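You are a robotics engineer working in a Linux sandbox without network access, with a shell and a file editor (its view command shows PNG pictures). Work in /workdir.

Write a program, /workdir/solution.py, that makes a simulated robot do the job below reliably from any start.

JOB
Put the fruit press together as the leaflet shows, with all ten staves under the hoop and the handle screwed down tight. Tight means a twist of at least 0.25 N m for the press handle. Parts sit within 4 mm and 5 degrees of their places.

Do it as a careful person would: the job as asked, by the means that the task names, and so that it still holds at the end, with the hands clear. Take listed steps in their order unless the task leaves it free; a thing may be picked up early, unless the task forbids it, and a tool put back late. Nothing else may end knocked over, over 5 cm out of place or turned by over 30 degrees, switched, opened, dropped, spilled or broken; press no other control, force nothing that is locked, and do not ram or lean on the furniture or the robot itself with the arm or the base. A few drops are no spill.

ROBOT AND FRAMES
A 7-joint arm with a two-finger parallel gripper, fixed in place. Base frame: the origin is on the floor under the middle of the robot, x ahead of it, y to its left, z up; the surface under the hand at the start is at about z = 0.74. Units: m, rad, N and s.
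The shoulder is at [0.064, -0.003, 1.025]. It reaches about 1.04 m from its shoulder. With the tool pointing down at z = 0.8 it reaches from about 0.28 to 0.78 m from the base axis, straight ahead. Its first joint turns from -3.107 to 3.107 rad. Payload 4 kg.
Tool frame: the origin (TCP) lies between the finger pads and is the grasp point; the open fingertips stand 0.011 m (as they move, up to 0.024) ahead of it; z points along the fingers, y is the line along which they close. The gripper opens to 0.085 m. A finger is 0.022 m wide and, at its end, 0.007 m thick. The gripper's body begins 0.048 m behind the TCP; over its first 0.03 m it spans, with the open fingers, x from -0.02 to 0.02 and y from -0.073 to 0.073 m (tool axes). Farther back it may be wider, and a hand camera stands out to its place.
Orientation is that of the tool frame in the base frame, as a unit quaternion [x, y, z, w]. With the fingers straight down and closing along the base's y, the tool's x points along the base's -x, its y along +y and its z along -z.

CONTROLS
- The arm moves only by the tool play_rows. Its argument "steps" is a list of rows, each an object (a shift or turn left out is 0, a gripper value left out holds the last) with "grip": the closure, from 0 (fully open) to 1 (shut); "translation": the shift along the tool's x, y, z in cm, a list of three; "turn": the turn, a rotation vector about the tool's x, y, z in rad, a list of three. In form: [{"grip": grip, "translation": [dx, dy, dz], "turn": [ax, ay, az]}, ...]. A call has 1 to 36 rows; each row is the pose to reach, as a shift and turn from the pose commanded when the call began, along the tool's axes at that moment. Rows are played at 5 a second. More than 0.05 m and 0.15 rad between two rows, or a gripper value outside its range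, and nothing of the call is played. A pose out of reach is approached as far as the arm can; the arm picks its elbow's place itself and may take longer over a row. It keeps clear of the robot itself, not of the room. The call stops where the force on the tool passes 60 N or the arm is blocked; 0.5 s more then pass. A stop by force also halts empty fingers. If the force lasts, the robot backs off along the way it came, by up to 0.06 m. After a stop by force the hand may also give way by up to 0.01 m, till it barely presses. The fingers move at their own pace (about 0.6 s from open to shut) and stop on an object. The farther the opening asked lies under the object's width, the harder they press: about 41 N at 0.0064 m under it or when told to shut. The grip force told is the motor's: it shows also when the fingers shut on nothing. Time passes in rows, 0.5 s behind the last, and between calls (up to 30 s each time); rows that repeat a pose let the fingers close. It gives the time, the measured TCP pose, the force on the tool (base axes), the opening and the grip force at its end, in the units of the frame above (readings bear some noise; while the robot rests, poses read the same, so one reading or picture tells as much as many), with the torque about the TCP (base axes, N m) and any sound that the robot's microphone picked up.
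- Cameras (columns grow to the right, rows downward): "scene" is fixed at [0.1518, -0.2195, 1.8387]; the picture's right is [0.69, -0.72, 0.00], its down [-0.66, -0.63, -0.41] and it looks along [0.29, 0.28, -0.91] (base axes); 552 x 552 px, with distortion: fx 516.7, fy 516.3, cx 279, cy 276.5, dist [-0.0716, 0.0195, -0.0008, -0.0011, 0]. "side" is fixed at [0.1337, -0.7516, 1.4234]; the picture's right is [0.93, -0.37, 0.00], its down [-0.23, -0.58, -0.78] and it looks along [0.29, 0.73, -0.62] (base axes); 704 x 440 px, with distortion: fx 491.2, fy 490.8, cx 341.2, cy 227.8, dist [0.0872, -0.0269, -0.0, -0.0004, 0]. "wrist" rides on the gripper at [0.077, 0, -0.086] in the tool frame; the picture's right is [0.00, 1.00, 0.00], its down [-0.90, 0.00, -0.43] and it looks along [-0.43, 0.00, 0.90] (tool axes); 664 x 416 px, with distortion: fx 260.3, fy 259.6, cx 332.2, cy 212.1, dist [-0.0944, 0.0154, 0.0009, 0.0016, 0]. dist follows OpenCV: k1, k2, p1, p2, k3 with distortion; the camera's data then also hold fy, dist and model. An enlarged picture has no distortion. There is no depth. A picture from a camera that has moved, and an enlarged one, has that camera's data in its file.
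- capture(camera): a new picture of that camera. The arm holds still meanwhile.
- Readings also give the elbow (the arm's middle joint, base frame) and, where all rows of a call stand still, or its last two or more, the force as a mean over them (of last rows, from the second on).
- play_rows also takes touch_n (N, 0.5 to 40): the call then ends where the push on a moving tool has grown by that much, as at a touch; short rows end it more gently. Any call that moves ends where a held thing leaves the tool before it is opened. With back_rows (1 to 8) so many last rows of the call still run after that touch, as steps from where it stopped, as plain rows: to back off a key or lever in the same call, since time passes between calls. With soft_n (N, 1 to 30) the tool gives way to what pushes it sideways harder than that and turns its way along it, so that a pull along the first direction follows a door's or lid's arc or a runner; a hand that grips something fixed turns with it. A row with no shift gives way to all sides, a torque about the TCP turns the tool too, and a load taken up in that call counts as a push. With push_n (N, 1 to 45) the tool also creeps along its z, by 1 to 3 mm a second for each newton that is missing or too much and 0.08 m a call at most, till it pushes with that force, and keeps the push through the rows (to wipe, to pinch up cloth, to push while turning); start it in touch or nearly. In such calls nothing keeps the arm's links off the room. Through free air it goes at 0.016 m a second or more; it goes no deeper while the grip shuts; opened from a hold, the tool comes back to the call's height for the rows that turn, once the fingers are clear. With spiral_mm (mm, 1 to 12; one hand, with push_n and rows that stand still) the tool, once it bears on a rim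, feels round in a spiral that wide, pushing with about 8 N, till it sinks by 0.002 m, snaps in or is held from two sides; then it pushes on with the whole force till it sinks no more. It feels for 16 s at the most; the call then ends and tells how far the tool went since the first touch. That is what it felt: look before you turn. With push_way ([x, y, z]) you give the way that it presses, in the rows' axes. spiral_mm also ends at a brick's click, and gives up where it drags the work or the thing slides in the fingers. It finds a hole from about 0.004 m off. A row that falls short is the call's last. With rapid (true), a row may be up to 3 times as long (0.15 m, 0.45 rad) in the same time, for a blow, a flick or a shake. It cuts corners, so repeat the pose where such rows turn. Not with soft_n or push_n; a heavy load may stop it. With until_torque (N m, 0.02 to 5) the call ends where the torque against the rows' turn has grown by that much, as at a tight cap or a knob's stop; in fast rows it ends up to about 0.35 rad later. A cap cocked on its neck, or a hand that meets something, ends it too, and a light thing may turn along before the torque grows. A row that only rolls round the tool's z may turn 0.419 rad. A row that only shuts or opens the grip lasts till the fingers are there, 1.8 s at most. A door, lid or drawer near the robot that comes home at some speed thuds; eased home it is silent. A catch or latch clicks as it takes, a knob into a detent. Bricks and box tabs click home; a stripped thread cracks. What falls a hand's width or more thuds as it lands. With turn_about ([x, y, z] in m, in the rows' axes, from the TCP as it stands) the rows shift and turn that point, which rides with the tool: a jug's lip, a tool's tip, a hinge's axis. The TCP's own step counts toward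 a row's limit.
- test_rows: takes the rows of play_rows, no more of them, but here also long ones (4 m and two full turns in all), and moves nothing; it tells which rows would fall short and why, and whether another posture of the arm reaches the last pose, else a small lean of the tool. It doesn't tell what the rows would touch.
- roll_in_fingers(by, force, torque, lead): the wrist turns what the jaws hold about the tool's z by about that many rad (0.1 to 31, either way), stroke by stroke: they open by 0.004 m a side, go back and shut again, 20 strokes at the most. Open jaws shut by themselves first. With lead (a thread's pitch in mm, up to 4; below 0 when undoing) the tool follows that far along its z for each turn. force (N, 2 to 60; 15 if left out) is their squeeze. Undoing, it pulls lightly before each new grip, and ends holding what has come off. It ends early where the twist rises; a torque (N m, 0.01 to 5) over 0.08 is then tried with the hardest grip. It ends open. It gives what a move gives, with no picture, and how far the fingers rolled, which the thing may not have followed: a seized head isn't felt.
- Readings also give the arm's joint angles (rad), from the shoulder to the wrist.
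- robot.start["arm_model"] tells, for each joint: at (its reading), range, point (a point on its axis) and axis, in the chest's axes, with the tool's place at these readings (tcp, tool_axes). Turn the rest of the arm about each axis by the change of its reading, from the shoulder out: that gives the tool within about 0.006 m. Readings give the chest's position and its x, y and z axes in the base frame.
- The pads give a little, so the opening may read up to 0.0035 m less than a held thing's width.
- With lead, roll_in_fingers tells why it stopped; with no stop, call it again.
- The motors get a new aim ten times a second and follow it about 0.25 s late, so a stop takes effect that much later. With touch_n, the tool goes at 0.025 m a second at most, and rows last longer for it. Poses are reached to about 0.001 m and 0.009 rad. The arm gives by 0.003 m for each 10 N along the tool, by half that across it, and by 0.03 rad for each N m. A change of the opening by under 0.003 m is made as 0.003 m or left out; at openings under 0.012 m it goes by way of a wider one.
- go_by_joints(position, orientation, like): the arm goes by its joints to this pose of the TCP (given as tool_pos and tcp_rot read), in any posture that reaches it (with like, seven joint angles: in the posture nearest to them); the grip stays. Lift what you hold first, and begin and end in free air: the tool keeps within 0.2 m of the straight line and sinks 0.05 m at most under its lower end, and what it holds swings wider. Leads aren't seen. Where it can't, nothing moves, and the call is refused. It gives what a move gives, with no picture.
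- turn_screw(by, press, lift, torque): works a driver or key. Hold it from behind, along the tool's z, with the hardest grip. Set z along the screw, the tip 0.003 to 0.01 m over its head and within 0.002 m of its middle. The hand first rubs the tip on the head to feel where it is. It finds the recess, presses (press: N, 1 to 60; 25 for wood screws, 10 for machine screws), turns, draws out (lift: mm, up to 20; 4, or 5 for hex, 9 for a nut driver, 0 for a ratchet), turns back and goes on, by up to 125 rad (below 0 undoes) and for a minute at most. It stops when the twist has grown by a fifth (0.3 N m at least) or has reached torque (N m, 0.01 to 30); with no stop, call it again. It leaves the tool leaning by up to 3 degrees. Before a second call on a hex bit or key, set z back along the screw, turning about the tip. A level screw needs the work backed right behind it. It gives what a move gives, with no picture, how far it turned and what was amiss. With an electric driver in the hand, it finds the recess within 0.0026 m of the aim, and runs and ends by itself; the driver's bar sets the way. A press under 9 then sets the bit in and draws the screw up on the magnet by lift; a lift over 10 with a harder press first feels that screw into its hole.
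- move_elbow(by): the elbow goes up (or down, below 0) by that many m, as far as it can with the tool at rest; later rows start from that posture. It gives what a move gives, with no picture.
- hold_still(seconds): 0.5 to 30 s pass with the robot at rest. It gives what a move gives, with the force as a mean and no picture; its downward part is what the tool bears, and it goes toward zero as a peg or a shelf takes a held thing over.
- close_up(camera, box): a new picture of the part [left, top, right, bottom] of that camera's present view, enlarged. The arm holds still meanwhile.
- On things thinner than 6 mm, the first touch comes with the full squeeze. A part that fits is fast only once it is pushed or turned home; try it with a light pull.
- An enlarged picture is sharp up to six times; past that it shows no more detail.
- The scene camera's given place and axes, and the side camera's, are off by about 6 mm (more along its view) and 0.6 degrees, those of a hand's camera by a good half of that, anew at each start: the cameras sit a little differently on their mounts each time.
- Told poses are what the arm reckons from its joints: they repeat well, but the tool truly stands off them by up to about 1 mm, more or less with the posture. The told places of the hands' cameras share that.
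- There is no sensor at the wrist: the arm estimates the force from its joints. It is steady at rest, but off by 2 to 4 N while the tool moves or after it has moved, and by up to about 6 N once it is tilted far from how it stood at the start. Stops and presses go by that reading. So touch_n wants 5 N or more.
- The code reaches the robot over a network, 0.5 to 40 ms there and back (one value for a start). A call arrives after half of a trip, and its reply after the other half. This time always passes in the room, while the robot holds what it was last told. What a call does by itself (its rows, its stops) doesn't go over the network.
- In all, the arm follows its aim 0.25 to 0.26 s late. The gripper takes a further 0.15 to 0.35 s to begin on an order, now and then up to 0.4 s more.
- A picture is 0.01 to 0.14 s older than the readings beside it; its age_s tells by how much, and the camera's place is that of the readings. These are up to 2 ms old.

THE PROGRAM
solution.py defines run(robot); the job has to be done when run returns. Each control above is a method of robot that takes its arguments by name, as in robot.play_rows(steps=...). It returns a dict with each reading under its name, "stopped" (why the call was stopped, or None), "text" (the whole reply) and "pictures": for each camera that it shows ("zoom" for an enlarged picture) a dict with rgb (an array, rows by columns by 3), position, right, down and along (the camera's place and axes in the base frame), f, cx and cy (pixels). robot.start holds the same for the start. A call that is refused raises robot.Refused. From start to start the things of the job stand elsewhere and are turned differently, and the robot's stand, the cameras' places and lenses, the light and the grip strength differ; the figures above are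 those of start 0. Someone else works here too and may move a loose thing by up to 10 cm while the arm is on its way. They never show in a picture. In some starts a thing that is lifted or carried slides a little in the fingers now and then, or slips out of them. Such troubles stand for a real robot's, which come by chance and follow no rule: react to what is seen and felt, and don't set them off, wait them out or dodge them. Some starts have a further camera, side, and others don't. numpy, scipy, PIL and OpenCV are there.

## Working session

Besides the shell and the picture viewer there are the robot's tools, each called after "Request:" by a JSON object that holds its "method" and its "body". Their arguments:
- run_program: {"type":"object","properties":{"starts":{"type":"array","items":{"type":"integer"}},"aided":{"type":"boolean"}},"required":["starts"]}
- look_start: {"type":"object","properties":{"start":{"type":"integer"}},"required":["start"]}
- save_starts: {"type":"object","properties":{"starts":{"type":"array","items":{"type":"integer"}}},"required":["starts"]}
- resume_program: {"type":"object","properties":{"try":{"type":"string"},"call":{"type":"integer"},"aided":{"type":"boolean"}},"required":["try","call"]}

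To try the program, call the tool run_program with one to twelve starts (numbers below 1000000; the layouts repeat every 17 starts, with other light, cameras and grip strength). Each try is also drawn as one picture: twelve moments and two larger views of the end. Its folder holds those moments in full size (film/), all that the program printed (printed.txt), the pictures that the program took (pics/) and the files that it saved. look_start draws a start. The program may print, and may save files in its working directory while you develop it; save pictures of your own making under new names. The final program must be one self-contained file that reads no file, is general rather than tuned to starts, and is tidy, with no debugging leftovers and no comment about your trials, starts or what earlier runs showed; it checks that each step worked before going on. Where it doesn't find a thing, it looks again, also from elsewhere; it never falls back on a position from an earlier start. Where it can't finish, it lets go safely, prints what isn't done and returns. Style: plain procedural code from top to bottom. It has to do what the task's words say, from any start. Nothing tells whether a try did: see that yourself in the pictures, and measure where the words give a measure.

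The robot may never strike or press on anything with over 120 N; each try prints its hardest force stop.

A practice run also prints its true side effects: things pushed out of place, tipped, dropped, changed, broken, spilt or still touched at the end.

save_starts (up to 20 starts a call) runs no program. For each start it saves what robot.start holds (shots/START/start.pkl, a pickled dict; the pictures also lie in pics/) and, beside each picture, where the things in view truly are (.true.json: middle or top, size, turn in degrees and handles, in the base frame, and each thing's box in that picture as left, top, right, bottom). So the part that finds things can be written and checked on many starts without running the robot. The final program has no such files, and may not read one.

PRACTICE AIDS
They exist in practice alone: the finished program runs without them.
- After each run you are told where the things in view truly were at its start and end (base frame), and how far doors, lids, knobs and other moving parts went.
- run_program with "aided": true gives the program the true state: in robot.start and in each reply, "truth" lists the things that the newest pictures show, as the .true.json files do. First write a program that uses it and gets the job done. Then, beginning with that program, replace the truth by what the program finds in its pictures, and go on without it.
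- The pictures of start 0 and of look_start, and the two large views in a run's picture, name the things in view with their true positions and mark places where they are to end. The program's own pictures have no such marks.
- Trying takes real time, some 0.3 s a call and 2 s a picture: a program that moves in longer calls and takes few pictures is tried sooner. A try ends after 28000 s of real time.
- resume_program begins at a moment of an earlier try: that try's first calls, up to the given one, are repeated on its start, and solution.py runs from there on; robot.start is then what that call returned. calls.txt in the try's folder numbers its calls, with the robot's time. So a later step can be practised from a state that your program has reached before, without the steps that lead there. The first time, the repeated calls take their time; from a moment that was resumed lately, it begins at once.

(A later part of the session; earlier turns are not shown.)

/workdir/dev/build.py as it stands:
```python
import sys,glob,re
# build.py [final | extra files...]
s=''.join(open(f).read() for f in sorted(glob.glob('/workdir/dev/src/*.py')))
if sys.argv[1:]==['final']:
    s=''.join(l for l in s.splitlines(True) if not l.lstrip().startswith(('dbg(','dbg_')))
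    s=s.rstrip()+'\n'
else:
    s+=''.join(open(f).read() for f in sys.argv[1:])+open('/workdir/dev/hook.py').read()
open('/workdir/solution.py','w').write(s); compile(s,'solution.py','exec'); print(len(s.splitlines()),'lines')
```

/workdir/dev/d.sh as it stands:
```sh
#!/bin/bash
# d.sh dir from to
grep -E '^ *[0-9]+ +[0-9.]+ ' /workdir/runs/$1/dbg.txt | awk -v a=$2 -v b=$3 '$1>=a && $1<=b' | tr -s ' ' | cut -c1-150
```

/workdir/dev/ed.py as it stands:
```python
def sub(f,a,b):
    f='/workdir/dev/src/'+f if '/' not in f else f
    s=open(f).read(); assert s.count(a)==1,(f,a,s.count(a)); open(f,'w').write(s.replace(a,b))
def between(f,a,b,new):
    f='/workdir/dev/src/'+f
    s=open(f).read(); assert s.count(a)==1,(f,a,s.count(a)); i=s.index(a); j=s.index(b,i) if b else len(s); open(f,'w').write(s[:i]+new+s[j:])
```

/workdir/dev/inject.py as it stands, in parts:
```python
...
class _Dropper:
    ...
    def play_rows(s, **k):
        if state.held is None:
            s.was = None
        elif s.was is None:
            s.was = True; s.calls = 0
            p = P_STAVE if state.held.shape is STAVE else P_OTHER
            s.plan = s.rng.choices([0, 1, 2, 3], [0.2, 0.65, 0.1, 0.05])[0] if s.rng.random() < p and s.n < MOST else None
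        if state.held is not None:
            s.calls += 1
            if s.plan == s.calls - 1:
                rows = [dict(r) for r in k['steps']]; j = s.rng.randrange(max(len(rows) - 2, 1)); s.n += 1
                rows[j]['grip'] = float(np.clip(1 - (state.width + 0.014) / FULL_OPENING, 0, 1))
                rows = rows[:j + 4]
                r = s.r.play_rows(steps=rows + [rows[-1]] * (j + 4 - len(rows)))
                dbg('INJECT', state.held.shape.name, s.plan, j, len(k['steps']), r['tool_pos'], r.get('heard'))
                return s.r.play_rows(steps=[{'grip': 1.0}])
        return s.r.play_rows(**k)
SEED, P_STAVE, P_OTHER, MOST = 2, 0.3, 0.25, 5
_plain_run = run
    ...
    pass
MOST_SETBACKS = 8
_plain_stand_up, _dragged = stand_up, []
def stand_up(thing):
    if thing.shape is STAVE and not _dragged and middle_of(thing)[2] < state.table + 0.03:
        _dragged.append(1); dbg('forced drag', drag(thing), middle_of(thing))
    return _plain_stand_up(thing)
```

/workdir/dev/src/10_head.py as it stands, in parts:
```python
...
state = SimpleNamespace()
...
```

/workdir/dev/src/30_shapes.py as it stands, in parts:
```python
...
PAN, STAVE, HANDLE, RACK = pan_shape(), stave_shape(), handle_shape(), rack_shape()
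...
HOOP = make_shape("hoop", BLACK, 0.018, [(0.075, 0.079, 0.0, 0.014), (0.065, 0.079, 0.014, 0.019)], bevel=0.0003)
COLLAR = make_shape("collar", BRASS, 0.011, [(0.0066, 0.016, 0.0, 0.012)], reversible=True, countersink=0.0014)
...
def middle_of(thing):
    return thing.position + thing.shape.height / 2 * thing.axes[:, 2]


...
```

```bash
cd /workdir/dev; for s in 116 117 118 119 120 121 122 123 124; do echo "== $s: $(grep -c twist ../runs/019_start$s/dbg.txt) twists"; grep -E "twist|stopped| handle 1" ../runs/019_start$s/dbg.txt | tail -5 | tr -s ' ' | cut -c1-135; done | head -42; ./d.sh 019_start122 40 110 | grep -E "pick|grip|TROUBLE|disc 0"
```

```text
== 116: 10 twists
 [call 392 stopped: stopped in row 9: the torque grew by the amount asked; the commanded pose is now the measured one]
392 664.0 twist [-0.0014 -0.0006 0.1951] -1.2869999775693652 [0.1, -0.05, -0.27] [-1.0, -0.7, 1.0] 0.0317 None
 [call 393 stopped: stopped in row 3: the torque grew by the amount asked; the commanded pose is now the measured one]
393 665.0 twist [-0.0014 -0.0006 0.1951] -1.3098037254121455 [-0.07, 0.01, -0.22] [-0.1, 0.2, 0.4] 0.0317 None
396 667.1 handle 164.4 2.541 0.88
== 117: 10 twists
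 [call 452 stopped: stopped in row 10: the torque grew by the amount asked; the commanded pose is now the measured one]
452 757.1 twist [-0.0009 -0.0009 0.1968] -1.492983755467949 [0.17, 0.22, -0.27] [1.2, -1.4, 2.1] 0.0315 None
 [call 453 stopped: stopped in row 5: the torque grew by the amount asked; the commanded pose is now the measured one]
453 758.4 twist [-0.0009 -0.0005 0.1967] -1.5651356097750133 [0.21, 0.08, -0.43] [0.3, -1.0, 1.7] 0.0315 None
456 760.4 handle 164.9 2.271 0.84
== 118: 10 twists
 [call 427 stopped: stopped in row 6: the torque grew by the amount asked; the commanded pose is now the measured one]
427 741.8 twist [ 0.0012 -0.0012 0.1975] -0.940727843469561 [-0.15, 0.25, -0.02] [0.4, 0.9, -0.5] 0.0308 None
 [call 428 stopped: stopped in row 3: the torque grew by the amount asked; the commanded pose is now the measured one]
428 743.0 twist [ 0.0011 -0.0013 0.1975] -1.0033360740052737 [-0.11, 0.21, -0.31] [0.7, 1.7, 1.3] 0.0308 None
431 745.0 handle 164.1 2.401 0.94
== 119: 10 twists
 [call 394 stopped: stopped in row 9: the torque grew by the amount asked; the commanded pose is now the measured one]
394 692.5 twist [-0.0006 0.0007 0.1942] -1.2298073148033841 [-0.26, -0.11, -0.25] [-0.4, 2.2, 0.5] 0.0315 None
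 [call 395 stopped: stopped in row 3: the torque grew by the amount asked; the commanded pose is now the measured one]
395 693.4 twist [-0.0006 0.0006 0.1942] -1.2470066019828467 [-0.07, -0.14, -0.27] [-0.2, 0.2, -0.2] 0.0315 None
398 695.5 handle 164.3 2.582 0.85
== 120: 10 twists
 [call 399 stopped: stopped in row 8: the torque grew by the amount asked; the commanded pose is now the measured one]
399 692.0 twist [ 0.0012 -0.0012 0.1964] -1.061629887199653 [0.06, -0.03, -0.14] [0.5, -1.1, -1.7] 0.0307 None
 [call 400 stopped: stopped in row 3: the torque grew by the amount asked; the commanded pose is now the measured one]
400 693.0 twist [ 0.001 -0.0005 0.1961] -1.0849736158397059 [0.11, 0.11, 0.12] [0.2, -2.2, -2.2] 0.0307 None
403 695.1 handle 165.3 2.335 0.9
== 121: 10 twists
 [call 395 stopped: stopped in row 10: the torque grew by the amount asked; the commanded pose is now the measured one]
395 678.3 twist [-0.0012 0.0001 0.1937] -1.473205929154822 [0.53, -0.33, -0.1] [-2.4, -1.8, -0.4] 0.032 None
 [call 396 stopped: stopped in row 5: the torque grew by the amount asked; the commanded pose is now the measured one]
396 679.6 twist [-0.0012 -0.0005 0.1934] -1.5637252229940053 [0.4, -0.2, -0.01] [-2.1, -1.8, 0.2] 0.0316 None
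399 681.7 handle 164.4 2.275 0.86
== 122: 10 twists
 [call 433 stopped: stopped in row 7: the torque grew by the amount asked; the commanded pose is now the measured one]
433 751.4 twist [-0.0009 -0.0012 0.1954] -0.8602162746928785 [-0.06, 0.34, -0.13] [-0.1, 0.2, 1.0] 0.0316 None
 [call 434 stopped: stopped in row 3: the torque grew by the amount asked; the commanded pose is now the measured one]
434 752.5 twist [-0.0002 -0.0021 0.1952] -0.9129913799664356 [-0.28, 0.22, -0.08] [-0.2, 1.8, 1.5] 0.0316 None
437 754.6 handle 164.3 2.661 0.89
 40 50.2 pressing disc 0.015 [0.94 0.48 0.42 0.33 0.31]
 44 86.4 pick drain plate [ 0.516 -0.2981 0.7402] [-0.1374 0.2777 0. ] 0.96
 46 90.1 grip 0.03 29.5 [-0.283 -0.4356 0.899 ] [-0.1, 2.4, -0.4]
 61 118.8 pick pressing disc [ 0.4825 -0.4501 0.7402] [-0.2358 0.4057 0. ] 0.85
 63 122.9 grip 0.0 24.4 [ 0.5307 0.1999 -1.1627] [0.9, -0.1, 0.6]
 63 122.9 TROUBLE the fingers did not close on the pressing disc [ 0.4828 -0.4495 0.7797] 0.0 None
 92 149.3 pressing disc 0.015 [0.97 0.47 0.43 0.33 0.3 ]
 95 174.0 pick pressing disc [ 0.5065 -0.3603 0.7402] [0.351 0.1091 0. ] 0.92
 97 178.0 grip 0.04 29.7 [ 0.5674 -0.1025 -0.0627] [1.6, 0.7, -0.1]
108 193.9 is_at pressing disc 0.89 0.7
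```

View /workdir/runs/019_start119/film.png

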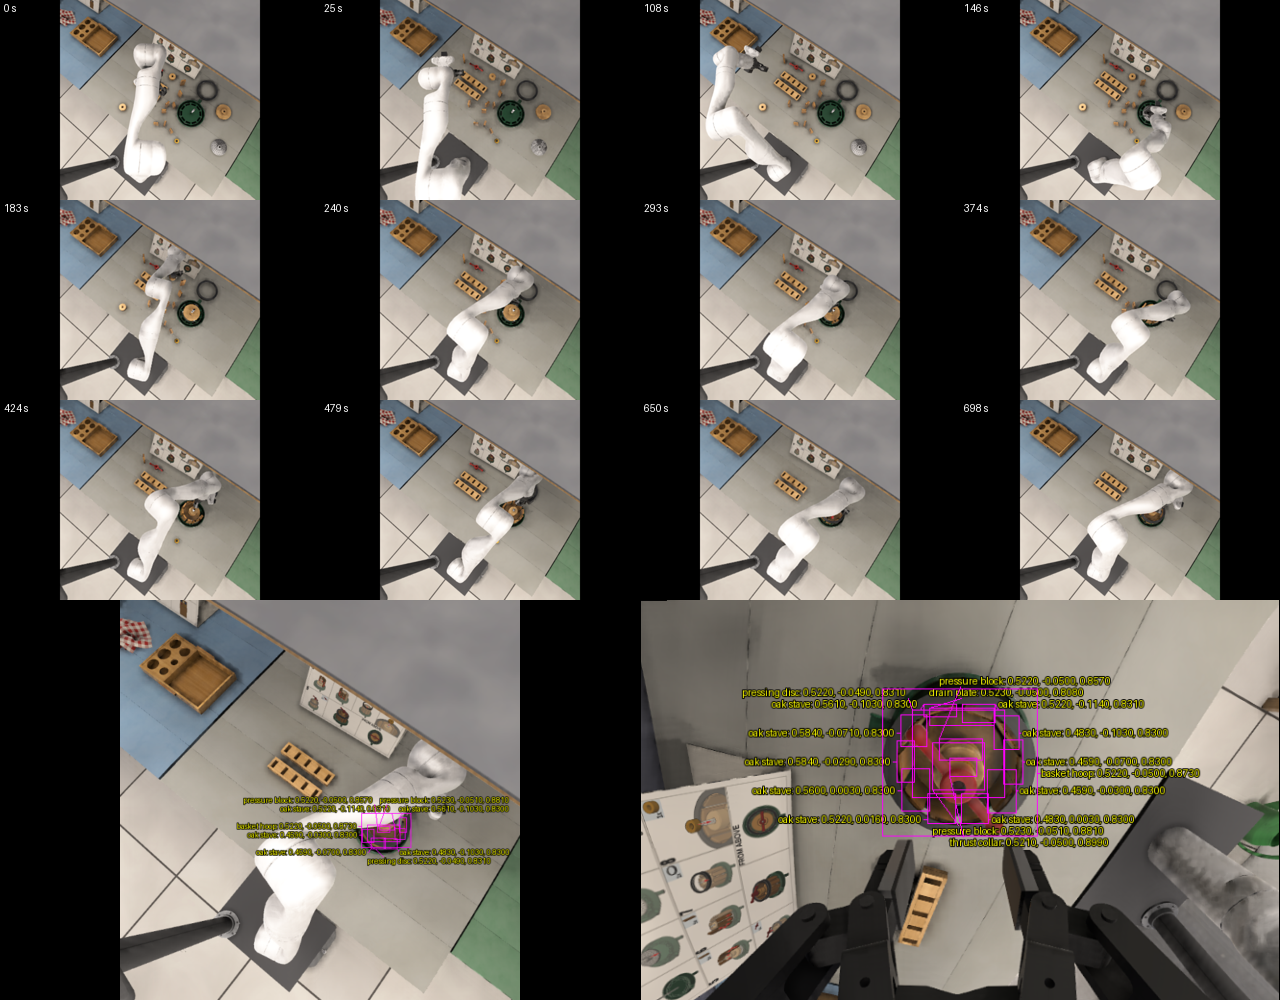

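```bash
cd /workdir/dev && python3 - <<'EOF'
exec(open('/workdir/dev/ed.py').read())
f='/workdir/dev/inject.py'
sub(f,"s.rng.choices([0, 1, 2, 3], [0.2, 0.65, 0.1, 0.05])[0] if s.rng.random() < p and s.n < MOST else None","s.rng.choices([0, 1], [0.2, 0.8])[0] if s.rng.random() < p and (s.n < MOST or state.held.shape in (HOOP, COLLAR, HANDLE) and s.n < MOST + 4) else None")
sub(f,"j = s.rng.randrange(max(len(rows) - 2, 1))","j = s.rng.randrange(min(max(len(rows) - 2, 1), 8))")
sub(f,"p = P_STAVE if state.held.shape is STAVE else P_OTHER","p = P_STAVE if state.held.shape is STAVE else 0.6 if state.held.shape in (HOOP, HANDLE) else P_OTHER")
sub(f,"SEED, P_STAVE, P_OTHER, MOST = 2, 0.3, 0.25, 5","SEED, P_STAVE, P_OTHER, MOST = 3, 0.35, 0.25, 7")
sub(f,"MOST_SETBACKS = 8","MOST_SETBACKS = 9")
sub(f,"if thing.shape is STAVE and not _dragged and middle_of(thing)[2] < state.table + 0.03:","if thing.shape is STAVE and not _dragged and middle_of(thing)[2] < state.table + 0.01:")
EOF
python3 build.py inject.py
```

```text
1618 lines
```

Request:
{"method": "run_program", "body": {"starts": [125,126,127,128,129,130,131,132], "aided": true}}

```text
start 125: the program ran to its end; ended at 1379 s after 798 calls; force stops 0; side effects: none; picture: runs/020_start125/film.png
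truly, at the start (base frame, m): oak stave middle [0.442, -0.012, 0.787], turned -50.0 degrees; oak stave middle [0.47, 0.086, 0.787], turned 17.0 degrees; oak stave middle [0.68, 0.383, 0.787], turned -23.0 degrees; oak stave middle [0.568, 0.456, 0.787], turned 71.0 degrees; oak stave middle [0.581, 0.117, 0.787], turned -145.0 degrees; oak stave middle [0.653, 0.163, 0.787], turned 153.0 degrees; oak stave middle [0.529, 0.084, 0.787], turned -139.0 degrees; oak stave middle [0.41, 0.054, 0.787], turned 35.0 degrees; oak stave middle [0.397, 0.417, 0.787], turned -97.0 degrees; oak stave middle [0.7, 0.484, 0.787], turned -164.0 degrees; drain plate middle [0.431, -0.232, 0.749], turned -163.0 degrees; pressing disc middle [0.682, -0.276, 0.754], turned 5.0 degrees; pressure block middle [0.373, 0.291, 0.752], turned -113.0 degrees; pressure block middle [0.438, 0.494, 0.752], turned 144.0 degrees; basket hoop middle [0.812, -0.04, 0.749], turned -88.0 degrees; thrust collar middle [0.511, -0.338, 0.746], turned 155.0 degrees
truly, at the end (base frame, m): oak stave middle [0.611, -0.103, 0.83], turned -54.0 degrees; oak stave middle [0.509, -0.07, 0.83], turned 18.0 degrees; oak stave middle [0.635, -0.071, 0.83], turned -18.0 degrees; oak stave middle [0.533, -0.103, 0.83], turned 54.0 degrees; oak stave middle [0.572, -0.116, 0.83], turned -90.0 degrees; oak stave middle [0.509, -0.03, 0.83], turned 162.0 degrees; oak stave middle [0.611, 0.003, 0.83], turned 54.0 degrees; oak stave middle [0.533, 0.003, 0.83], turned 126.0 degrees; oak stave middle [0.572, 0.015, 0.831], turned -90.0 degrees; oak stave middle [0.635, -0.03, 0.83], turned -162.0 degrees; drain plate middle [0.571, -0.05, 0.808], turned 177.0 degrees; pressing disc middle [0.572, -0.05, 0.831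], turned -24.0 degrees; pressure block middle [0.572, -0.05, 0.881], turned -121.0 degrees; pressure block middle [0.571, -0.05, 0.857], turned 83.0 degrees; basket hoop middle [0.571, -0.05, 0.873], turned -118.0 degrees; thrust collar middle [0.573, -0.05, 0.899], turned 153.0 degrees
Setback: the drain plate is not where it was seen.
Setback: the drain plate has slipped from the grip.
Setback: the drain plate has slipped from the grip.
Setback: the block has slipped from the grip.
Setback: the block has slipped from the grip.
Setback: the stave has slipped from the grip.
Setback: the stave has slipped from the grip.
Setback: the stave has slipped from the grip.
Setback: the handle has slipped from the grip.
Setback: the handle has slipped from the grip.
The press is put together and its handle is tight.
real 3179 cpu 414 MB 348

start 126: the program ran to its end; ended at 1765 s after 1026 calls; force stops 0; side effects: none; picture: runs/020_start126/film.png
truly, at the start (base frame, m): oak stave middle [0.429, -0.143, 0.787], turned 9.0 degrees; oak stave middle [0.601, 0.03, 0.787], turned -130.0 degrees; oak stave middle [0.785, 0.101, 0.787], turned -164.0 degrees; oak stave middle [0.423, 0.373, 0.787], turned -180.0 degrees; oak stave middle [0.547, 0.086, 0.787], turned -19.0 degrees; oak stave middle [0.725, 0.036, 0.787], turned 120.0 degrees; oak stave middle [0.736, 0.105, 0.787], turned 7.0 degrees; oak stave middle [0.774, 0.188, 0.787], turned -175.0 degrees; oak stave middle [0.775, 0.27, 0.787], turned -49.0 degrees; oak stave middle [0.467, 0.159, 0.787], turned -95.0 degrees; drain plate middle [0.34, -0.294, 0.749], turned 176.0 degrees; pressing disc middle [0.607, -0.422, 0.754], turned 128.0 degrees; pressure block middle [0.404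, 0.489, 0.752], turned 78.0 degrees; pressure block middle [0.684, 0.509, 0.752], turned -138.0 degrees; basket hoop middle [0.85, -0.203, 0.749], turned -171.0 degrees; thrust collar middle [0.494, -0.246, 0.746], turned 87.0 degrees
truly, at the end (base frame, m): oak stave middle [0.511, -0.12, 0.831], turned -162.0 degrees; oak stave middle [0.572, -0.166, 0.83], turned -90.0 degrees; oak stave middle [0.635, -0.079, 0.83], turned -162.0 degrees; oak stave middle [0.534, -0.047, 0.83], turned 126.0 degrees; oak stave middle [0.509, -0.08, 0.831], turned -18.0 degrees; oak stave middle [0.534, -0.153, 0.83], turned -126.0 degrees; oak stave middle [0.61, -0.047, 0.83], turned 54.0 degrees; oak stave middle [0.634, -0.12, 0.83], turned 162.0 degrees; oak stave middle [0.61, -0.153, 0.83], turned -54.0 degrees; oak stave middle [0.572, -0.034, 0.83], turned -90.0 degrees; drain plate middle [0.572, -0.1, 0.808], turned -127.0 degrees; pressing disc middle [0.572, -0.1, 0.831], turned 113.0 degrees; pressure block middle [0.571, -0.099, 0.857], turned 34.0 degrees; pressure block middle [0.573, -0.1, 0.881], turned 37.0 degrees; basket hoop middle [0.573, -0.1, 0.873], turned -174.0 degrees; thrust collar middle [0.572, -0.1, 0.899], turned 165.0 degrees
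Setback: the drain plate has slipped from the grip.
Setback: the drain plate has slipped from the grip.
Setback: the block has slipped from the grip.
Setback: the block has slipped from the grip.
Setback: the stave has slipped from the grip.
Setback: the stave has slipped from the grip.
Setback: the stave has slipped from the grip.
Setback: the stave has slipped from the grip.
Setback: the stave has slipped from the grip.
Setback: the stave is not where it was put.
Setback: the hoop has slipped from the grip.
Setback: the hoop has slipped from the grip.
Setback: the hoop has slipped from the grip.
Setback: the handle has slipped from the grip.
The press is put together and its handle is tight.
real 3636 cpu 488 MB 369

start 127: the program ran to its end; ended at 688 s after 444 calls; force stops 0; side effects: none; picture: runs/020_start127/film.png
truly, at the start (base frame, m): oak stave middle [0.519, 0.218, 0.787], turned -90.0 degrees; oak stave middle [0.67, 0.376, 0.787], turned -20.0 degrees; oak stave middle [0.636, 0.187, 0.787], turned 23.0 degrees; oak stave middle [0.516, 0.505, 0.787], turned 16.0 degrees; oak stave middle [0.476, 0.134, 0.787], turned 35.0 degrees; oak stave middle [0.587, 0.136, 0.787], turned -8.0 degrees; oak stave middle [0.279, 0.096, 0.787], turned 78.0 degrees; oak stave middle [0.376, 0.231, 0.787], turned -148.0 degrees; oak stave middle [0.726, 0.323, 0.787], turned -88.0 degrees; oak stave middle [0.635, 0.415, 0.787], turned 10.0 degrees; drain plate middle [0.493, -0.289, 0.749], turned -84.0 degrees; pressing disc middle [0.75, -0.214, 0.754], turned -90.0 degrees; pressure block middle [0.4, 0.514, 0.752], turned -49.0 degrees; pressure block middle [0.725, 0.575, 0.752], turned 18.0 degrees; basket hoop middle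 [0.776, -0.021, 0.749], turned 153.0 degrees; thrust collar middle [0.726, -0.344, 0.746], turned -118.0 degrees
truly, at the end (base frame, m): oak stave middle [0.519, 0.218, 0.787], turned -90.0 degrees; oak stave middle [0.67, 0.376, 0.787], turned -20.0 degrees; oak stave middle [0.636, 0.187, 0.787], turned 23.0 degrees; oak stave middle [0.516, 0.505, 0.787], turned 16.0 degrees; oak stave middle [0.476, 0.134, 0.787], turned 35.0 degrees; oak stave middle [0.587, 0.136, 0.787], turned -8.0 degrees; oak stave middle [0.279, 0.096, 0.787], turned 78.0 degrees; oak stave middle [0.376, 0.231, 0.787], turned -148.0 degrees; oak stave middle [0.726, 0.323, 0.787], turned -88.0 degrees; oak stave middle [0.635, 0.415, 0.787], turned 10.0 degrees; drain plate middle [0.523, 0.001, 0.808], turned -90.0 degrees; pressing disc middle [0.522, 0.0, 0.831], turned -123.0 degrees; pressure block middle [0.522, 0.0, 0.857], turned -64.0 degrees; pressure block middle [0.784, 0.636, 0.752], turned 19.0 degrees; basket hoop middle [0.776, -0.021, 0.749], turned 153.0 degrees; thrust collar middle [0.726, -0.344, 0.746], turned -118.0 degrees
Setback: the drain plate has slipped from the grip.
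Setback: the pressing disc has slipped from the grip.
Setback: the pressing disc has slipped from the grip.
Setback: the block is not where it was seen.
Setback: no block is to be seen where the hand can get at it.
Setback: no block is to be seen where the hand can get at it.
Setback: no block is to be seen where the hand can get at it.
Setback: no block is to be seen where the hand can get at it.
Setback: no block is to be seen where the hand can get at it.
Setback: no block is to be seen where the hand can get at it.
Setback: no block is to be seen where the hand can get at it.
Setback: no block is to be seen where the hand can get at it.
Not done: fit block, fit stave, fit stave, fit stave, fit stave, fit stave, fit stave, fit stave, fit stave, fit stave, fit stave, fit hoop, fit collar, fit handle, tighten handle
real 1553 cpu 287 MB 320

start 128: the program ran to its end; ended at 1381 s after 784 calls; force stops 0; side effects: none; picture: runs/020_start128/film.png
truly, at the start (base frame, m): oak stave middle [0.587, 0.2, 0.787], turned -4.0 degrees; oak stave middle [0.699, 0.477, 0.787], turned 119.0 degrees; oak stave middle [0.683, 0.245, 0.787], turned 85.0 degrees; oak stave middle [0.525, 0.598, 0.787], turned 114.0 degrees; oak stave middle [0.673, 0.529, 0.787], turned 6.0 degrees; oak stave middle [0.42, 0.566, 0.787], turned 68.0 degrees; oak stave middle [0.705, 0.286, 0.787], turned 23.0 degrees; oak stave middle [0.416, 0.666, 0.787], turned -4.0 degrees; oak stave middle [0.687, 0.184, 0.787], turned -31.0 degrees; oak stave middle [0.632, 0.259, 0.787], turned -124.0 degrees; drain plate middle [0.346, -0.128, 0.749], turned -3.0 degrees; pressing disc middle [0.635, -0.169, 0.754], turned -87.0 degrees; pressure block middle [0.371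, 0.273, 0.752], turned 73.0 degrees; pressure block middle [0.35, 0.518, 0.752], turned 14.0 degrees; basket hoop middle [0.766, 0.057, 0.749], turned 174.0 degrees; thrust collar middle [0.499, -0.137, 0.746], turned -77.0 degrees
truly, at the end (base frame, m): oak stave middle [0.483, 0.103, 0.83], turned -54.0 degrees; oak stave middle [0.41, 0.416, 0.756], turned -121.0 degrees; oak stave middle [0.561, -0.004, 0.83], turned 126.0 degrees; oak stave middle [0.483, -0.003, 0.83], turned 54.0 degrees; oak stave middle [0.681, 0.623, 0.746], turned -75.0 degrees; oak stave middle [0.46, 0.07, 0.83], turned -18.0 degrees; oak stave middle [0.522, -0.016, 0.83], turned -90.0 degrees; oak stave middle [0.584, 0.029, 0.83], turned -18.0 degrees; oak stave middle [0.522, 0.116, 0.83], turned -90.0 degrees; oak stave middle [0.459, 0.029, 0.83], turned -162.0 degrees; drain plate middle [0.521, 0.05, 0.808], turned -2.0 degrees; pressing disc middle [0.521, 0.05, 0.831], turned -87.0 degrees; pressure block middle [0.523, 0.05, 0.857], turned 58.0 degrees; pressure block middle [0.521, 0.05, 0.881], turned 102.0 degrees; basket hoop middle [0.766, 0.057, 0.749], turned 174.0 degrees; thrust collar middle [0.499, -0.137, 0.746], turned -77.0 degrees
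Setback: the pressing disc has slipped from the grip.
Setback: the block has slipped from the grip.
Setback: no block is to be seen where the hand can get at it.
Setback: the block is not where it was seen.
Setback: no block is to be seen where the hand can get at it.
Setback: no block is to be seen where the hand can get at it.
Setback: the stave has slipped from the grip.
Setback: the stave has slipped from the grip.
Setback: the stave has slipped from the grip.
Setback: the stave has slipped from the grip.
Setback: the arm was stopped on its way.
Setback: the hand was stopped on its way up.
Setback: the hand was stopped on its way up.
Setback: the hand was stopped on its way up.
Setback: the hand was stopped on its way up.
Setback: the hand was stopped on its way up.
Setback: the hand was stopped on its way up.
Setback: the hand was stopped on its way up.
Not done: fit stave, fit stave, fit hoop, fit collar, fit handle, tighten handle
real 2853 cpu 399 MB 375

start 129: the program ran to its end; ended at 1239 s after 756 calls; force stops 0; side effects: none; picture: runs/020_start129/film.png
truly, at the start (base frame, m): oak stave middle [0.398, 0.187, 0.787], turned 116.0 degrees; oak stave middle [0.398, 0.058, 0.787], turned -66.0 degrees; oak stave middle [0.404, 0.404, 0.787], turned -118.0 degrees; oak stave middle [0.699, -0.076, 0.787], turned -94.0 degrees; oak stave middle [0.649, 0.056, 0.787], turned 176.0 degrees; oak stave middle [0.793, -0.062, 0.787], turned 18.0 degrees; oak stave middle [0.399, -0.023, 0.787], turned 153.0 degrees; oak stave middle [0.682, 0.249, 0.787], turned -143.0 degrees; oak stave middle [0.6, 0.019, 0.787], turned 33.0 degrees; oak stave middle [0.373, -0.076, 0.787], turned 9.0 degrees; drain plate middle [0.34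, -0.35, 0.749], turned 157.0 degrees; pressing disc middle [0.559, -0.336, 0.754], turned 176.0 degrees; pressure block middle [0.341, 0.356, 0.752], turned 88.0 degrees; pressure block middle [0.694, 0.424, 0.752], turned 101.0 degrees; basket hoop middle [0.792, -0.228, 0.749], turned -88.0 degrees; thrust collar middle [0.523, -0.539, 0.746], turned -128.0 degrees
truly, at the end (base frame, m): oak stave middle [0.484, -0.203, 0.83], turned 54.0 degrees; oak stave middle [0.483, -0.097, 0.83], turned -54.0 degrees; oak stave middle [0.561, -0.096, 0.83], turned -126.0 degrees; oak stave middle [0.522, -0.084, 0.83], turned -90.0 degrees; oak stave middle [0.559, -0.202, 0.831], turned 126.0 degrees; oak stave middle [0.585, -0.171, 0.83], turned -18.0 degrees; oak stave middle [0.459, -0.13, 0.83], turned 162.0 degrees; oak stave middle [0.522, -0.216, 0.83], turned -90.0 degrees; oak stave middle [0.459, -0.17, 0.83], turned 18.0 degrees; oak stave middle [0.583, -0.131, 0.831], turned 18.0 degrees; drain plate middle [0.522, -0.151, 0.808], turned 157.0 degrees; pressing disc middle [0.522, -0.15, 0.831], turned -169.0 degrees; pressure block middle [0.522, -0.15, 0.857], turned 175.0 degrees; pressure block middle [0.522, -0.15, 0.881], turned 56.0 degrees; basket hoop middle [0.609, -0.185, 0.817], turned -101.0 degrees; thrust collar middle [0.523, -0.539, 0.746], turned -128.0 degrees
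Setback: the block has slipped from the grip.
Setback: the stave has slipped from the grip.
Setback: the stave has slipped from the grip.
Setback: the stave has slipped from the grip.
Setback: the hoop has slipped from the grip.
Setback: the hoop has slipped from the grip.
Setback: no hoop is to be seen where the hand can get at it.
Setback: no hoop is to be seen where the hand can get at it.
Setback: no hoop is to be seen where the hand can get at it.
Setback: no hoop is to be seen where the hand can get at it.
Setback: no hoop is to be seen where the hand can get at it.
Setback: no hoop is to be seen where the hand can get at it.
Setback: no hoop is to be seen where the hand can get at it.
Not done: fit hoop, fit collar, fit handle, tighten handle
real 2785 cpu 353 MB 336

start 130: the program ran to its end; ended at 1085 s after 636 calls; force stops 0; side effects: none; picture: runs/020_start130/film.png
truly, at the start (base frame, m): oak stave middle [0.525, -0.045, 0.787], turned -82.0 degrees; oak stave middle [0.604, 0.362, 0.787], turned -173.0 degrees; oak stave middle [0.39, 0.285, 0.787], turned -19.0 degrees; oak stave middle [0.57, 0.321, 0.787], turned 100.0 degrees; oak stave middle [0.412, 0.337, 0.787], turned -120.0 degrees; oak stave middle [0.368, -0.038, 0.787], turned -101.0 degrees; oak stave middle [0.703, -0.055, 0.787], turned -31.0 degrees; oak stave middle [0.444, -0.135, 0.787], turned 102.0 degrees; oak stave middle [0.463, 0.048, 0.787], turned -180.0 degrees; oak stave middle [0.779, -0.084, 0.787], turned -177.0 degrees; drain plate middle [0.557, -0.402, 0.749], turned -142.0 degrees; pressing disc middle [0.598, -0.554, 0.754], turned 0.0 degrees; pressure block middle [0.62, 0.441, 0.752], turned 109.0 degrees; pressure block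 middle [0.353, 0.193, 0.752], turned -22.0 degrees; basket hoop middle [0.875, -0.239, 0.749], turned 33.0 degrees; thrust collar middle [0.73, -0.388, 0.746], turned -19.0 degrees
truly, at the end (base frame, m): oak stave middle [0.533, -0.253, 0.83], turned 54.0 degrees; oak stave middle [0.634, -0.179, 0.83], turned 18.0 degrees; oak stave middle [0.533, -0.147, 0.83], turned -54.0 degrees; oak stave middle [0.509, -0.22, 0.83], turned 18.0 degrees; oak stave middle [0.611, -0.147, 0.83], turned -126.0 degrees; oak stave middle [0.572, -0.134, 0.83], turned -90.0 degrees; oak stave middle [0.611, -0.254, 0.83], turned -54.0 degrees; oak stave middle [0.509, -0.18, 0.83], turned 162.0 degrees; oak stave middle [0.572, -0.266, 0.83], turned -90.0 degrees; oak stave middle [0.634, -0.221, 0.83], turned 162.0 degrees; drain plate middle [0.573, -0.2, 0.808], turned -136.0 degrees; pressing disc middle [0.572, -0.2, 0.831], turned 0.0 degrees; pressure block middle [0.573, -0.2, 0.881], turned 64.0 degrees; pressure block middle [0.572, -0.2, 0.857], turned -69.0 degrees; basket hoop middle [0.572, -0.2, 0.872], turned -13.0 degrees; thrust collar middle [0.572, -0.201, 0.899], turned -16.0 degrees
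Setback: the drain plate has slipped from the grip.
Setback: the stave has slipped from the grip.
Setback: the stave has slipped from the grip.
Setback: the stave has slipped from the grip.
Setback: the hoop has slipped from the grip.
Setback: the handle has slipped from the grip.
The press is put together and its handle is tight.
real 2484 cpu 267 MB 335

start 131: the program ran to its end; ended at 1827 s after 1054 calls; force stops 0; side effects: none; picture: runs/020_start131/film.png
truly, at the start (base frame, m): oak stave middle [0.443, 0.398, 0.787], turned -124.0 degrees; oak stave middle [0.412, 0.292, 0.787], turned -32.0 degrees; oak stave middle [0.499, 0.103, 0.787], turned -22.0 degrees; oak stave middle [0.377, 0.196, 0.787], turned -97.0 degrees; oak stave middle [0.493, 0.169, 0.787], turned 12.0 degrees; oak stave middle [0.316, 0.027, 0.787], turned 132.0 degrees; oak stave middle [0.671, 0.365, 0.787], turned -152.0 degrees; oak stave middle [0.761, 0.158, 0.787], turned 65.0 degrees; oak stave middle [0.48, 0.478, 0.787], turned 98.0 degrees; oak stave middle [0.416, 0.157, 0.787], turned -106.0 degrees; drain plate middle [0.493, -0.297, 0.749], turned 58.0 degrees; pressing disc middle [0.725, -0.311, 0.754], turned -176.0 degrees; pressure block middle [0.346, 0.436, 0.752], turned 39.0 degrees; pressure block middle [0.652, 0.458, 0.752], turned 93.0 degrees; basket hoop middle [0.84, -0.109, 0.749], turned -138.0 degrees; thrust collar middle [0.463, -0.41, 0.746], turned 79.0 degrees
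truly, at the end (base frame, m): oak stave middle [0.509, -0.12, 0.83], turned 18.0 degrees; oak stave middle [0.533, -0.047, 0.83], turned -54.0 degrees; oak stave middle [0.635, -0.121, 0.83], turned -17.0 degrees; oak stave middle [0.509, -0.08, 0.83], turned -18.0 degrees; oak stave middle [0.635, -0.079, 0.83], turned 18.0 degrees; oak stave middle [0.611, -0.046, 0.83], turned 54.0 degrees; oak stave middle [0.572, -0.166, 0.83], turned -90.0 degrees; oak stave middle [0.61, -0.153, 0.83], turned -54.0 degrees; oak stave middle [0.572, -0.036, 0.831], turned 90.0 degrees; oak stave middle [0.533, -0.154, 0.83], turned -126.0 degrees; drain plate middle [0.572, -0.099, 0.808], turned 58.0 degrees; pressing disc middle [0.572, -0.1, 0.831], turned -176.0 degrees; pressure block middle [0.573, -0.1, 0.857], turned 11.0 degrees; pressure block middle [0.571, -0.099, 0.881], turned 49.0 degrees; basket hoop middle [0.572, -0.101, 0.873], turned -133.0 degrees; thrust collar middle [0.572, -0.1, 0.899], turned 106.0 degrees
Setback: the block is not where it was seen.
Setback: the stave has slipped from the grip.
Setback: the stave has slipped from the grip.
Setback: the stave has slipped from the grip.
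Setback: the stave has slipped from the grip.
Setback: the stave is not where it was drawn to.
Setback: the stave has slipped from the grip.
Setback: the stave has slipped from the grip.
Setback: the stave has slipped from the grip.
Setback: the hoop has slipped from the grip.
Setback: the hoop has slipped from the grip.
Setback: the hoop has slipped from the grip.
Setback: the hoop has slipped from the grip.
The press is put together and its handle is tight.
real 3660 cpu 414 MB 376

start 132: the program ran to its end; ended at 1417 s after 834 calls; force stops 0; side effects: none; picture: runs/020_start132/film.png
truly, at the start (base frame, m): oak stave middle [0.76, -0.088, 0.787], turned 135.0 degrees; oak stave middle [0.352, 0.22, 0.787], turned -153.0 degrees; oak stave middle [0.561, -0.124, 0.787], turned -9.0 degrees; oak stave middle [0.717, 0.287, 0.787], turned 158.0 degrees; oak stave middle [0.724, 0.021, 0.787], turned -18.0 degrees; oak stave middle [0.671, 0.096, 0.787], turned -88.0 degrees; oak stave middle [0.588, 0.251, 0.787], turned -98.0 degrees; oak stave middle [0.31, -0.083, 0.787], turned 6.0 degrees; oak stave middle [0.782, 0.097, 0.787], turned -152.0 degrees; oak stave middle [0.766, -0.135, 0.787], turned -111.0 degrees; drain plate middle [0.384, -0.515, 0.749], turned -53.0 degrees; pressing disc middle [0.728, -0.552, 0.754], turned -5.0 degrees; pressure block middle [0.457, 0.087, 0.752], turned -162.0 degrees; pressure block middle [0.617, 0.356, 0.752], turned 124.0 degrees; basket hoop middle [0.896, -0.343, 0.749], turned 146.0 degrees; thrust collar middle [0.362, -0.279, 0.746], turned 14.0 degrees
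truly, at the end (base frame, m): oak stave middle [0.611, -0.353, 0.83], turned 126.0 degrees; oak stave middle [0.611, -0.247, 0.83], turned 54.0 degrees; oak stave middle [0.509, -0.28, 0.83], turned -18.0 degrees; oak stave middle [0.572, -0.366, 0.83], turned 90.0 degrees; oak stave middle [0.533, -0.247, 0.83], turned -54.0 degrees; oak stave middle [0.534, -0.353, 0.831], turned -126.0 degrees; oak stave middle [0.572, -0.234, 0.83], turned -90.0 degrees; oak stave middle [0.509, -0.321, 0.83], turned 18.0 degrees; oak stave middle [0.635, -0.321, 0.83], turned -18.0 degrees; oak stave middle [0.634, -0.28, 0.83], turned -162.0 degrees; drain plate middle [0.572, -0.3, 0.808], turned -53.0 degrees; pressing disc middle [0.571, -0.3, 0.831], turned -5.0 degrees; pressure block middle [0.573, -0.299, 0.857], turned 157.0 degrees; pressure block middle [0.572, -0.299, 0.881], turned 64.0 degrees; basket hoop middle [0.571, -0.3, 0.873], turned 136.0 degrees; thrust collar middle [0.573, -0.3, 0.899], turned 29.0 degrees
Setback: the block has slipped from the grip.
Setback: the stave has slipped from the grip.
Setback: the stave has slipped from the grip.
Setback: the stave has slipped from the grip.
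Setback: the stave has slipped from the grip.
Setback: the stave has slipped from the grip.
Setback: the stave has slipped from the grip.
Setback: the hoop has slipped from the grip.
Setback: the hoop has slipped from the grip.
Setback: the handle has slipped from the grip.
Setback: the handle is not where it was drawn to.
The press is put together and its handle is tight.
real 3127 cpu 357 MB 359
```

```bash
cd /workdir/dev; echo == 127; ./d.sh 020_start127 0 9999 | grep -E 'TROUBLE|block' | grep -v is_at | sed -n '4,24p' | cut -c1-130; echo == 128; grep -nE 'TROUBLE|stopped' ../runs/020_start128/dbg.txt | tr -s ' ' | cut -c1-170 | tail -22
```

```text
== 127
104 204.2 TROUBLE the pressing disc has slipped from the grip [ 0.7427 -0.2107 0.8039] 0.0 None
137 246.5 block 0.023 [0.9 0.86 0.54 0.54 0.36 0.32 0.29]
145 274.4 TROUBLE the pressing disc has slipped from the grip [ 0.7427 -0.2105 0.9546] 0.0 None
178 312.9 block 0.023 [0.9 0.84 0.54 0.49 0.41 0.39 0.34]
194 352.5 plan block press 0.25 lean 0.0 0.0 gap 0.004 width 0.052
198 361.0 pick block [0.4011 0.5147 0.741 ] [-0.4206 -0.9801 0. ] 0.93
212 382.3 plan block press 0.86 lean 0.6 0.6 gap 0.0 width 0.052
216 390.0 pick block [0.7262 0.5769 0.741 ] [3.3028 0.5696 0. ] 0.06
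216 390.0 TROUBLE the block is not where it was seen [0.7206 0.5749 0.8127] 0.0634 None
244 415.4 block 0.023 [0.9 0.57 0.55 0.42 0.36]
244 415.4 TROUBLE no block is to be seen where the hand can get at it [0.403 0.3201 1.1508] 0.0851 None
272 449.8 block 0.023 [0.89 0.57 0.53 0.33 0.32]
272 449.8 TROUBLE no block is to be seen where the hand can get at it [0.351 0.3673 1.1521] 0.0851 None
300 486.2 block 0.023 [0.9 0.48 0.42 0.33 0.3 ]
300 486.2 TROUBLE no block is to be seen where the hand can get at it [0.4469 0.2647 1.1512] 0.0851 None
328 523.5 block 0.023 [0.9 0.53 0.38 0.37 0.37]
328 523.5 TROUBLE no block is to be seen where the hand can get at it [0.4043 0.321 1.1508] 0.0851 None
356 561.2 block 0.023 [0.9 0.54 0.52 0.34 0.33]
356 561.2 TROUBLE no block is to be seen where the hand can get at it [0.3522 0.3686 1.1498] 0.0851 None
384 596.6 block 0.023 [0.9 0.45 0.44 0.38 0.3 ]
384 596.6 TROUBLE no block is to be seen where the hand can get at it [0.4479 0.2653 1.1516] 0.0851 None
== 128
24: [call 64 stopped: stopped in row 6: the held thing left the tool; the commanded pose is now the measured one]
25: 64 125.6 TROUBLE the pressing disc has slipped from the grip [ 0.6353 -0.1681 0.8112] 0.0 None
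58:138 250.4 TROUBLE the block has slipped from the grip [0.4645 0.3738 0.99 ] 0.0 None
83:199 368.0 TROUBLE no block is to be seen where the hand can get at it [0.3917 0.1564 1.0203] 0.0853 None
100:235 438.6 TROUBLE the block is not where it was seen [0.4405 0.4134 0.8202] 0.0632 None
126:304 563.3 TROUBLE no block is to be seen where the hand can get at it [0.5577 0.011 1.0275] 0.0853 None
151:364 687.4 TROUBLE no block is to be seen where the hand can get at it [0.3907 0.1552 1.0197] 0.0853 None
258:572 1039.4 TROUBLE the stave has slipped from the grip [0.6667 0.4555 1.0439] 0.0 None
284:613 1112.1 TROUBLE the stave has slipped from the grip [0.5835 0.4564 1.0434] 0.0 None
321: [call 677 stopped: stopped in row 4: the held thing left the tool; the commanded pose is now the measured one]
323:678 1225.2 TROUBLE the stave has slipped from the grip [0.3572 0.3802 1.0014] 0.0 None
351:724 1308.5 TROUBLE the stave has slipped from the grip [0.39 0.4097 1.0439] 0.0 None
368:760 1368.5 TROUBLE the arm was stopped on its way [0.3946 0.4899 1.0196] 0.0849 None
369:764 1370.3 TROUBLE the hand was stopped on its way up [0.3946 0.4899 1.0196] 0.0849 None
370:768 1372.1 TROUBLE the hand was stopped on its way up [0.3946 0.4899 1.0196] 0.0849 None
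371:772 1373.9 TROUBLE the hand was stopped on its way up [0.3946 0.4899 1.0196] 0.0849 None
372:776 1375.7 TROUBLE the hand was stopped on its way up [0.3946 0.4899 1.0196] 0.0849 None
```

```bash
cd /workdir/dev && echo == 129; ./d.sh 020_start129 0 9999 | grep -E 'INJECT hoop|hoop' | tail -42 | head -24 | cut -c1-130
```

```text
== 129
651 1044.8 hoop 0.018 []
651 1044.8 is_at hoop 0.43 2.5
651 1044.8 hoop 0.018 []
651 1044.8 fallen hoop [0.86 0.83 0.82 0.6 0.76 0.58 0.47 0.43 0.51 0.49 0.26]
655 1070.2 confirm hoop [ 0.6109 -0.1835 0.8158] [-0.0496 0.9232 0.3811] False 0.86 0.9
655 1070.2 confirm hoop [ 0.6107 -0.1833 0.8159] [ 0.3769 -0.8457 -0.3778] False 0.83 0.79
655 1070.2 confirm hoop [ 0.6109 -0.1834 0.8158] [-0.924 0.041 0.3803] False 0.82 0.9
655 1070.2 confirm hoop [ 0.609 -0.183 0.8227] [0.0626 0.9247 0.3756] False 0.6 0.75
655 1070.2 confirm hoop [ 0.6096 -0.1824 0.8211] [-0.0508 0.9266 -0.3725] False 0.76 0.74
655 1070.2 confirm hoop [ 0.6073 -0.1823 0.83 ] [-0.3114 0.8721 0.3775] False 0.58 0.73
655 1070.2 TROUBLE no hoop is to be seen where the hand can get at it [ 0.5387 -0.0336 1.0199] 0.0852 None
683 1095.8 hoop 0.018 []
683 1095.8 is_at hoop 0.38 2.3
683 1095.8 hoop 0.018 []
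683 1095.8 fallen hoop [0.77 0.77 0.83 0.81 0.79 0.19 0.21 0.5 0.19 0.2 0.37 0.21 0.38 0.41]
687 1125.5 confirm hoop [ 0.6108 -0.1832 0.8165] [-0.4189 -0.8257 -0.3777] False 0.77 0.8
687 1125.5 confirm hoop [ 0.6108 -0.1832 0.8165] [-0.1725 -0.9099 -0.3774] False 0.77 0.81
687 1125.5 confirm hoop [ 0.6109 -0.1833 0.8165] [-0.8452 0.3772 0.3786] False 0.83 0.92
687 1125.5 confirm hoop [ 0.6109 -0.1833 0.8165] [-0.815 -0.4379 0.3795] False 0.81 0.92
687 1125.5 confirm hoop [ 0.6107 -0.1832 0.8164] [ 0.0646 0.9245 -0.3757] False 0.79 0.82
687 1125.5 TROUBLE no hoop is to be seen where the hand can get at it [ 0.5399 -0.0343 1.0195] 0.0852 None
715 1149.9 hoop 0.018 []
715 1149.9 is_at hoop 0.42 3.1
715 1149.9 hoop 0.018 []
```

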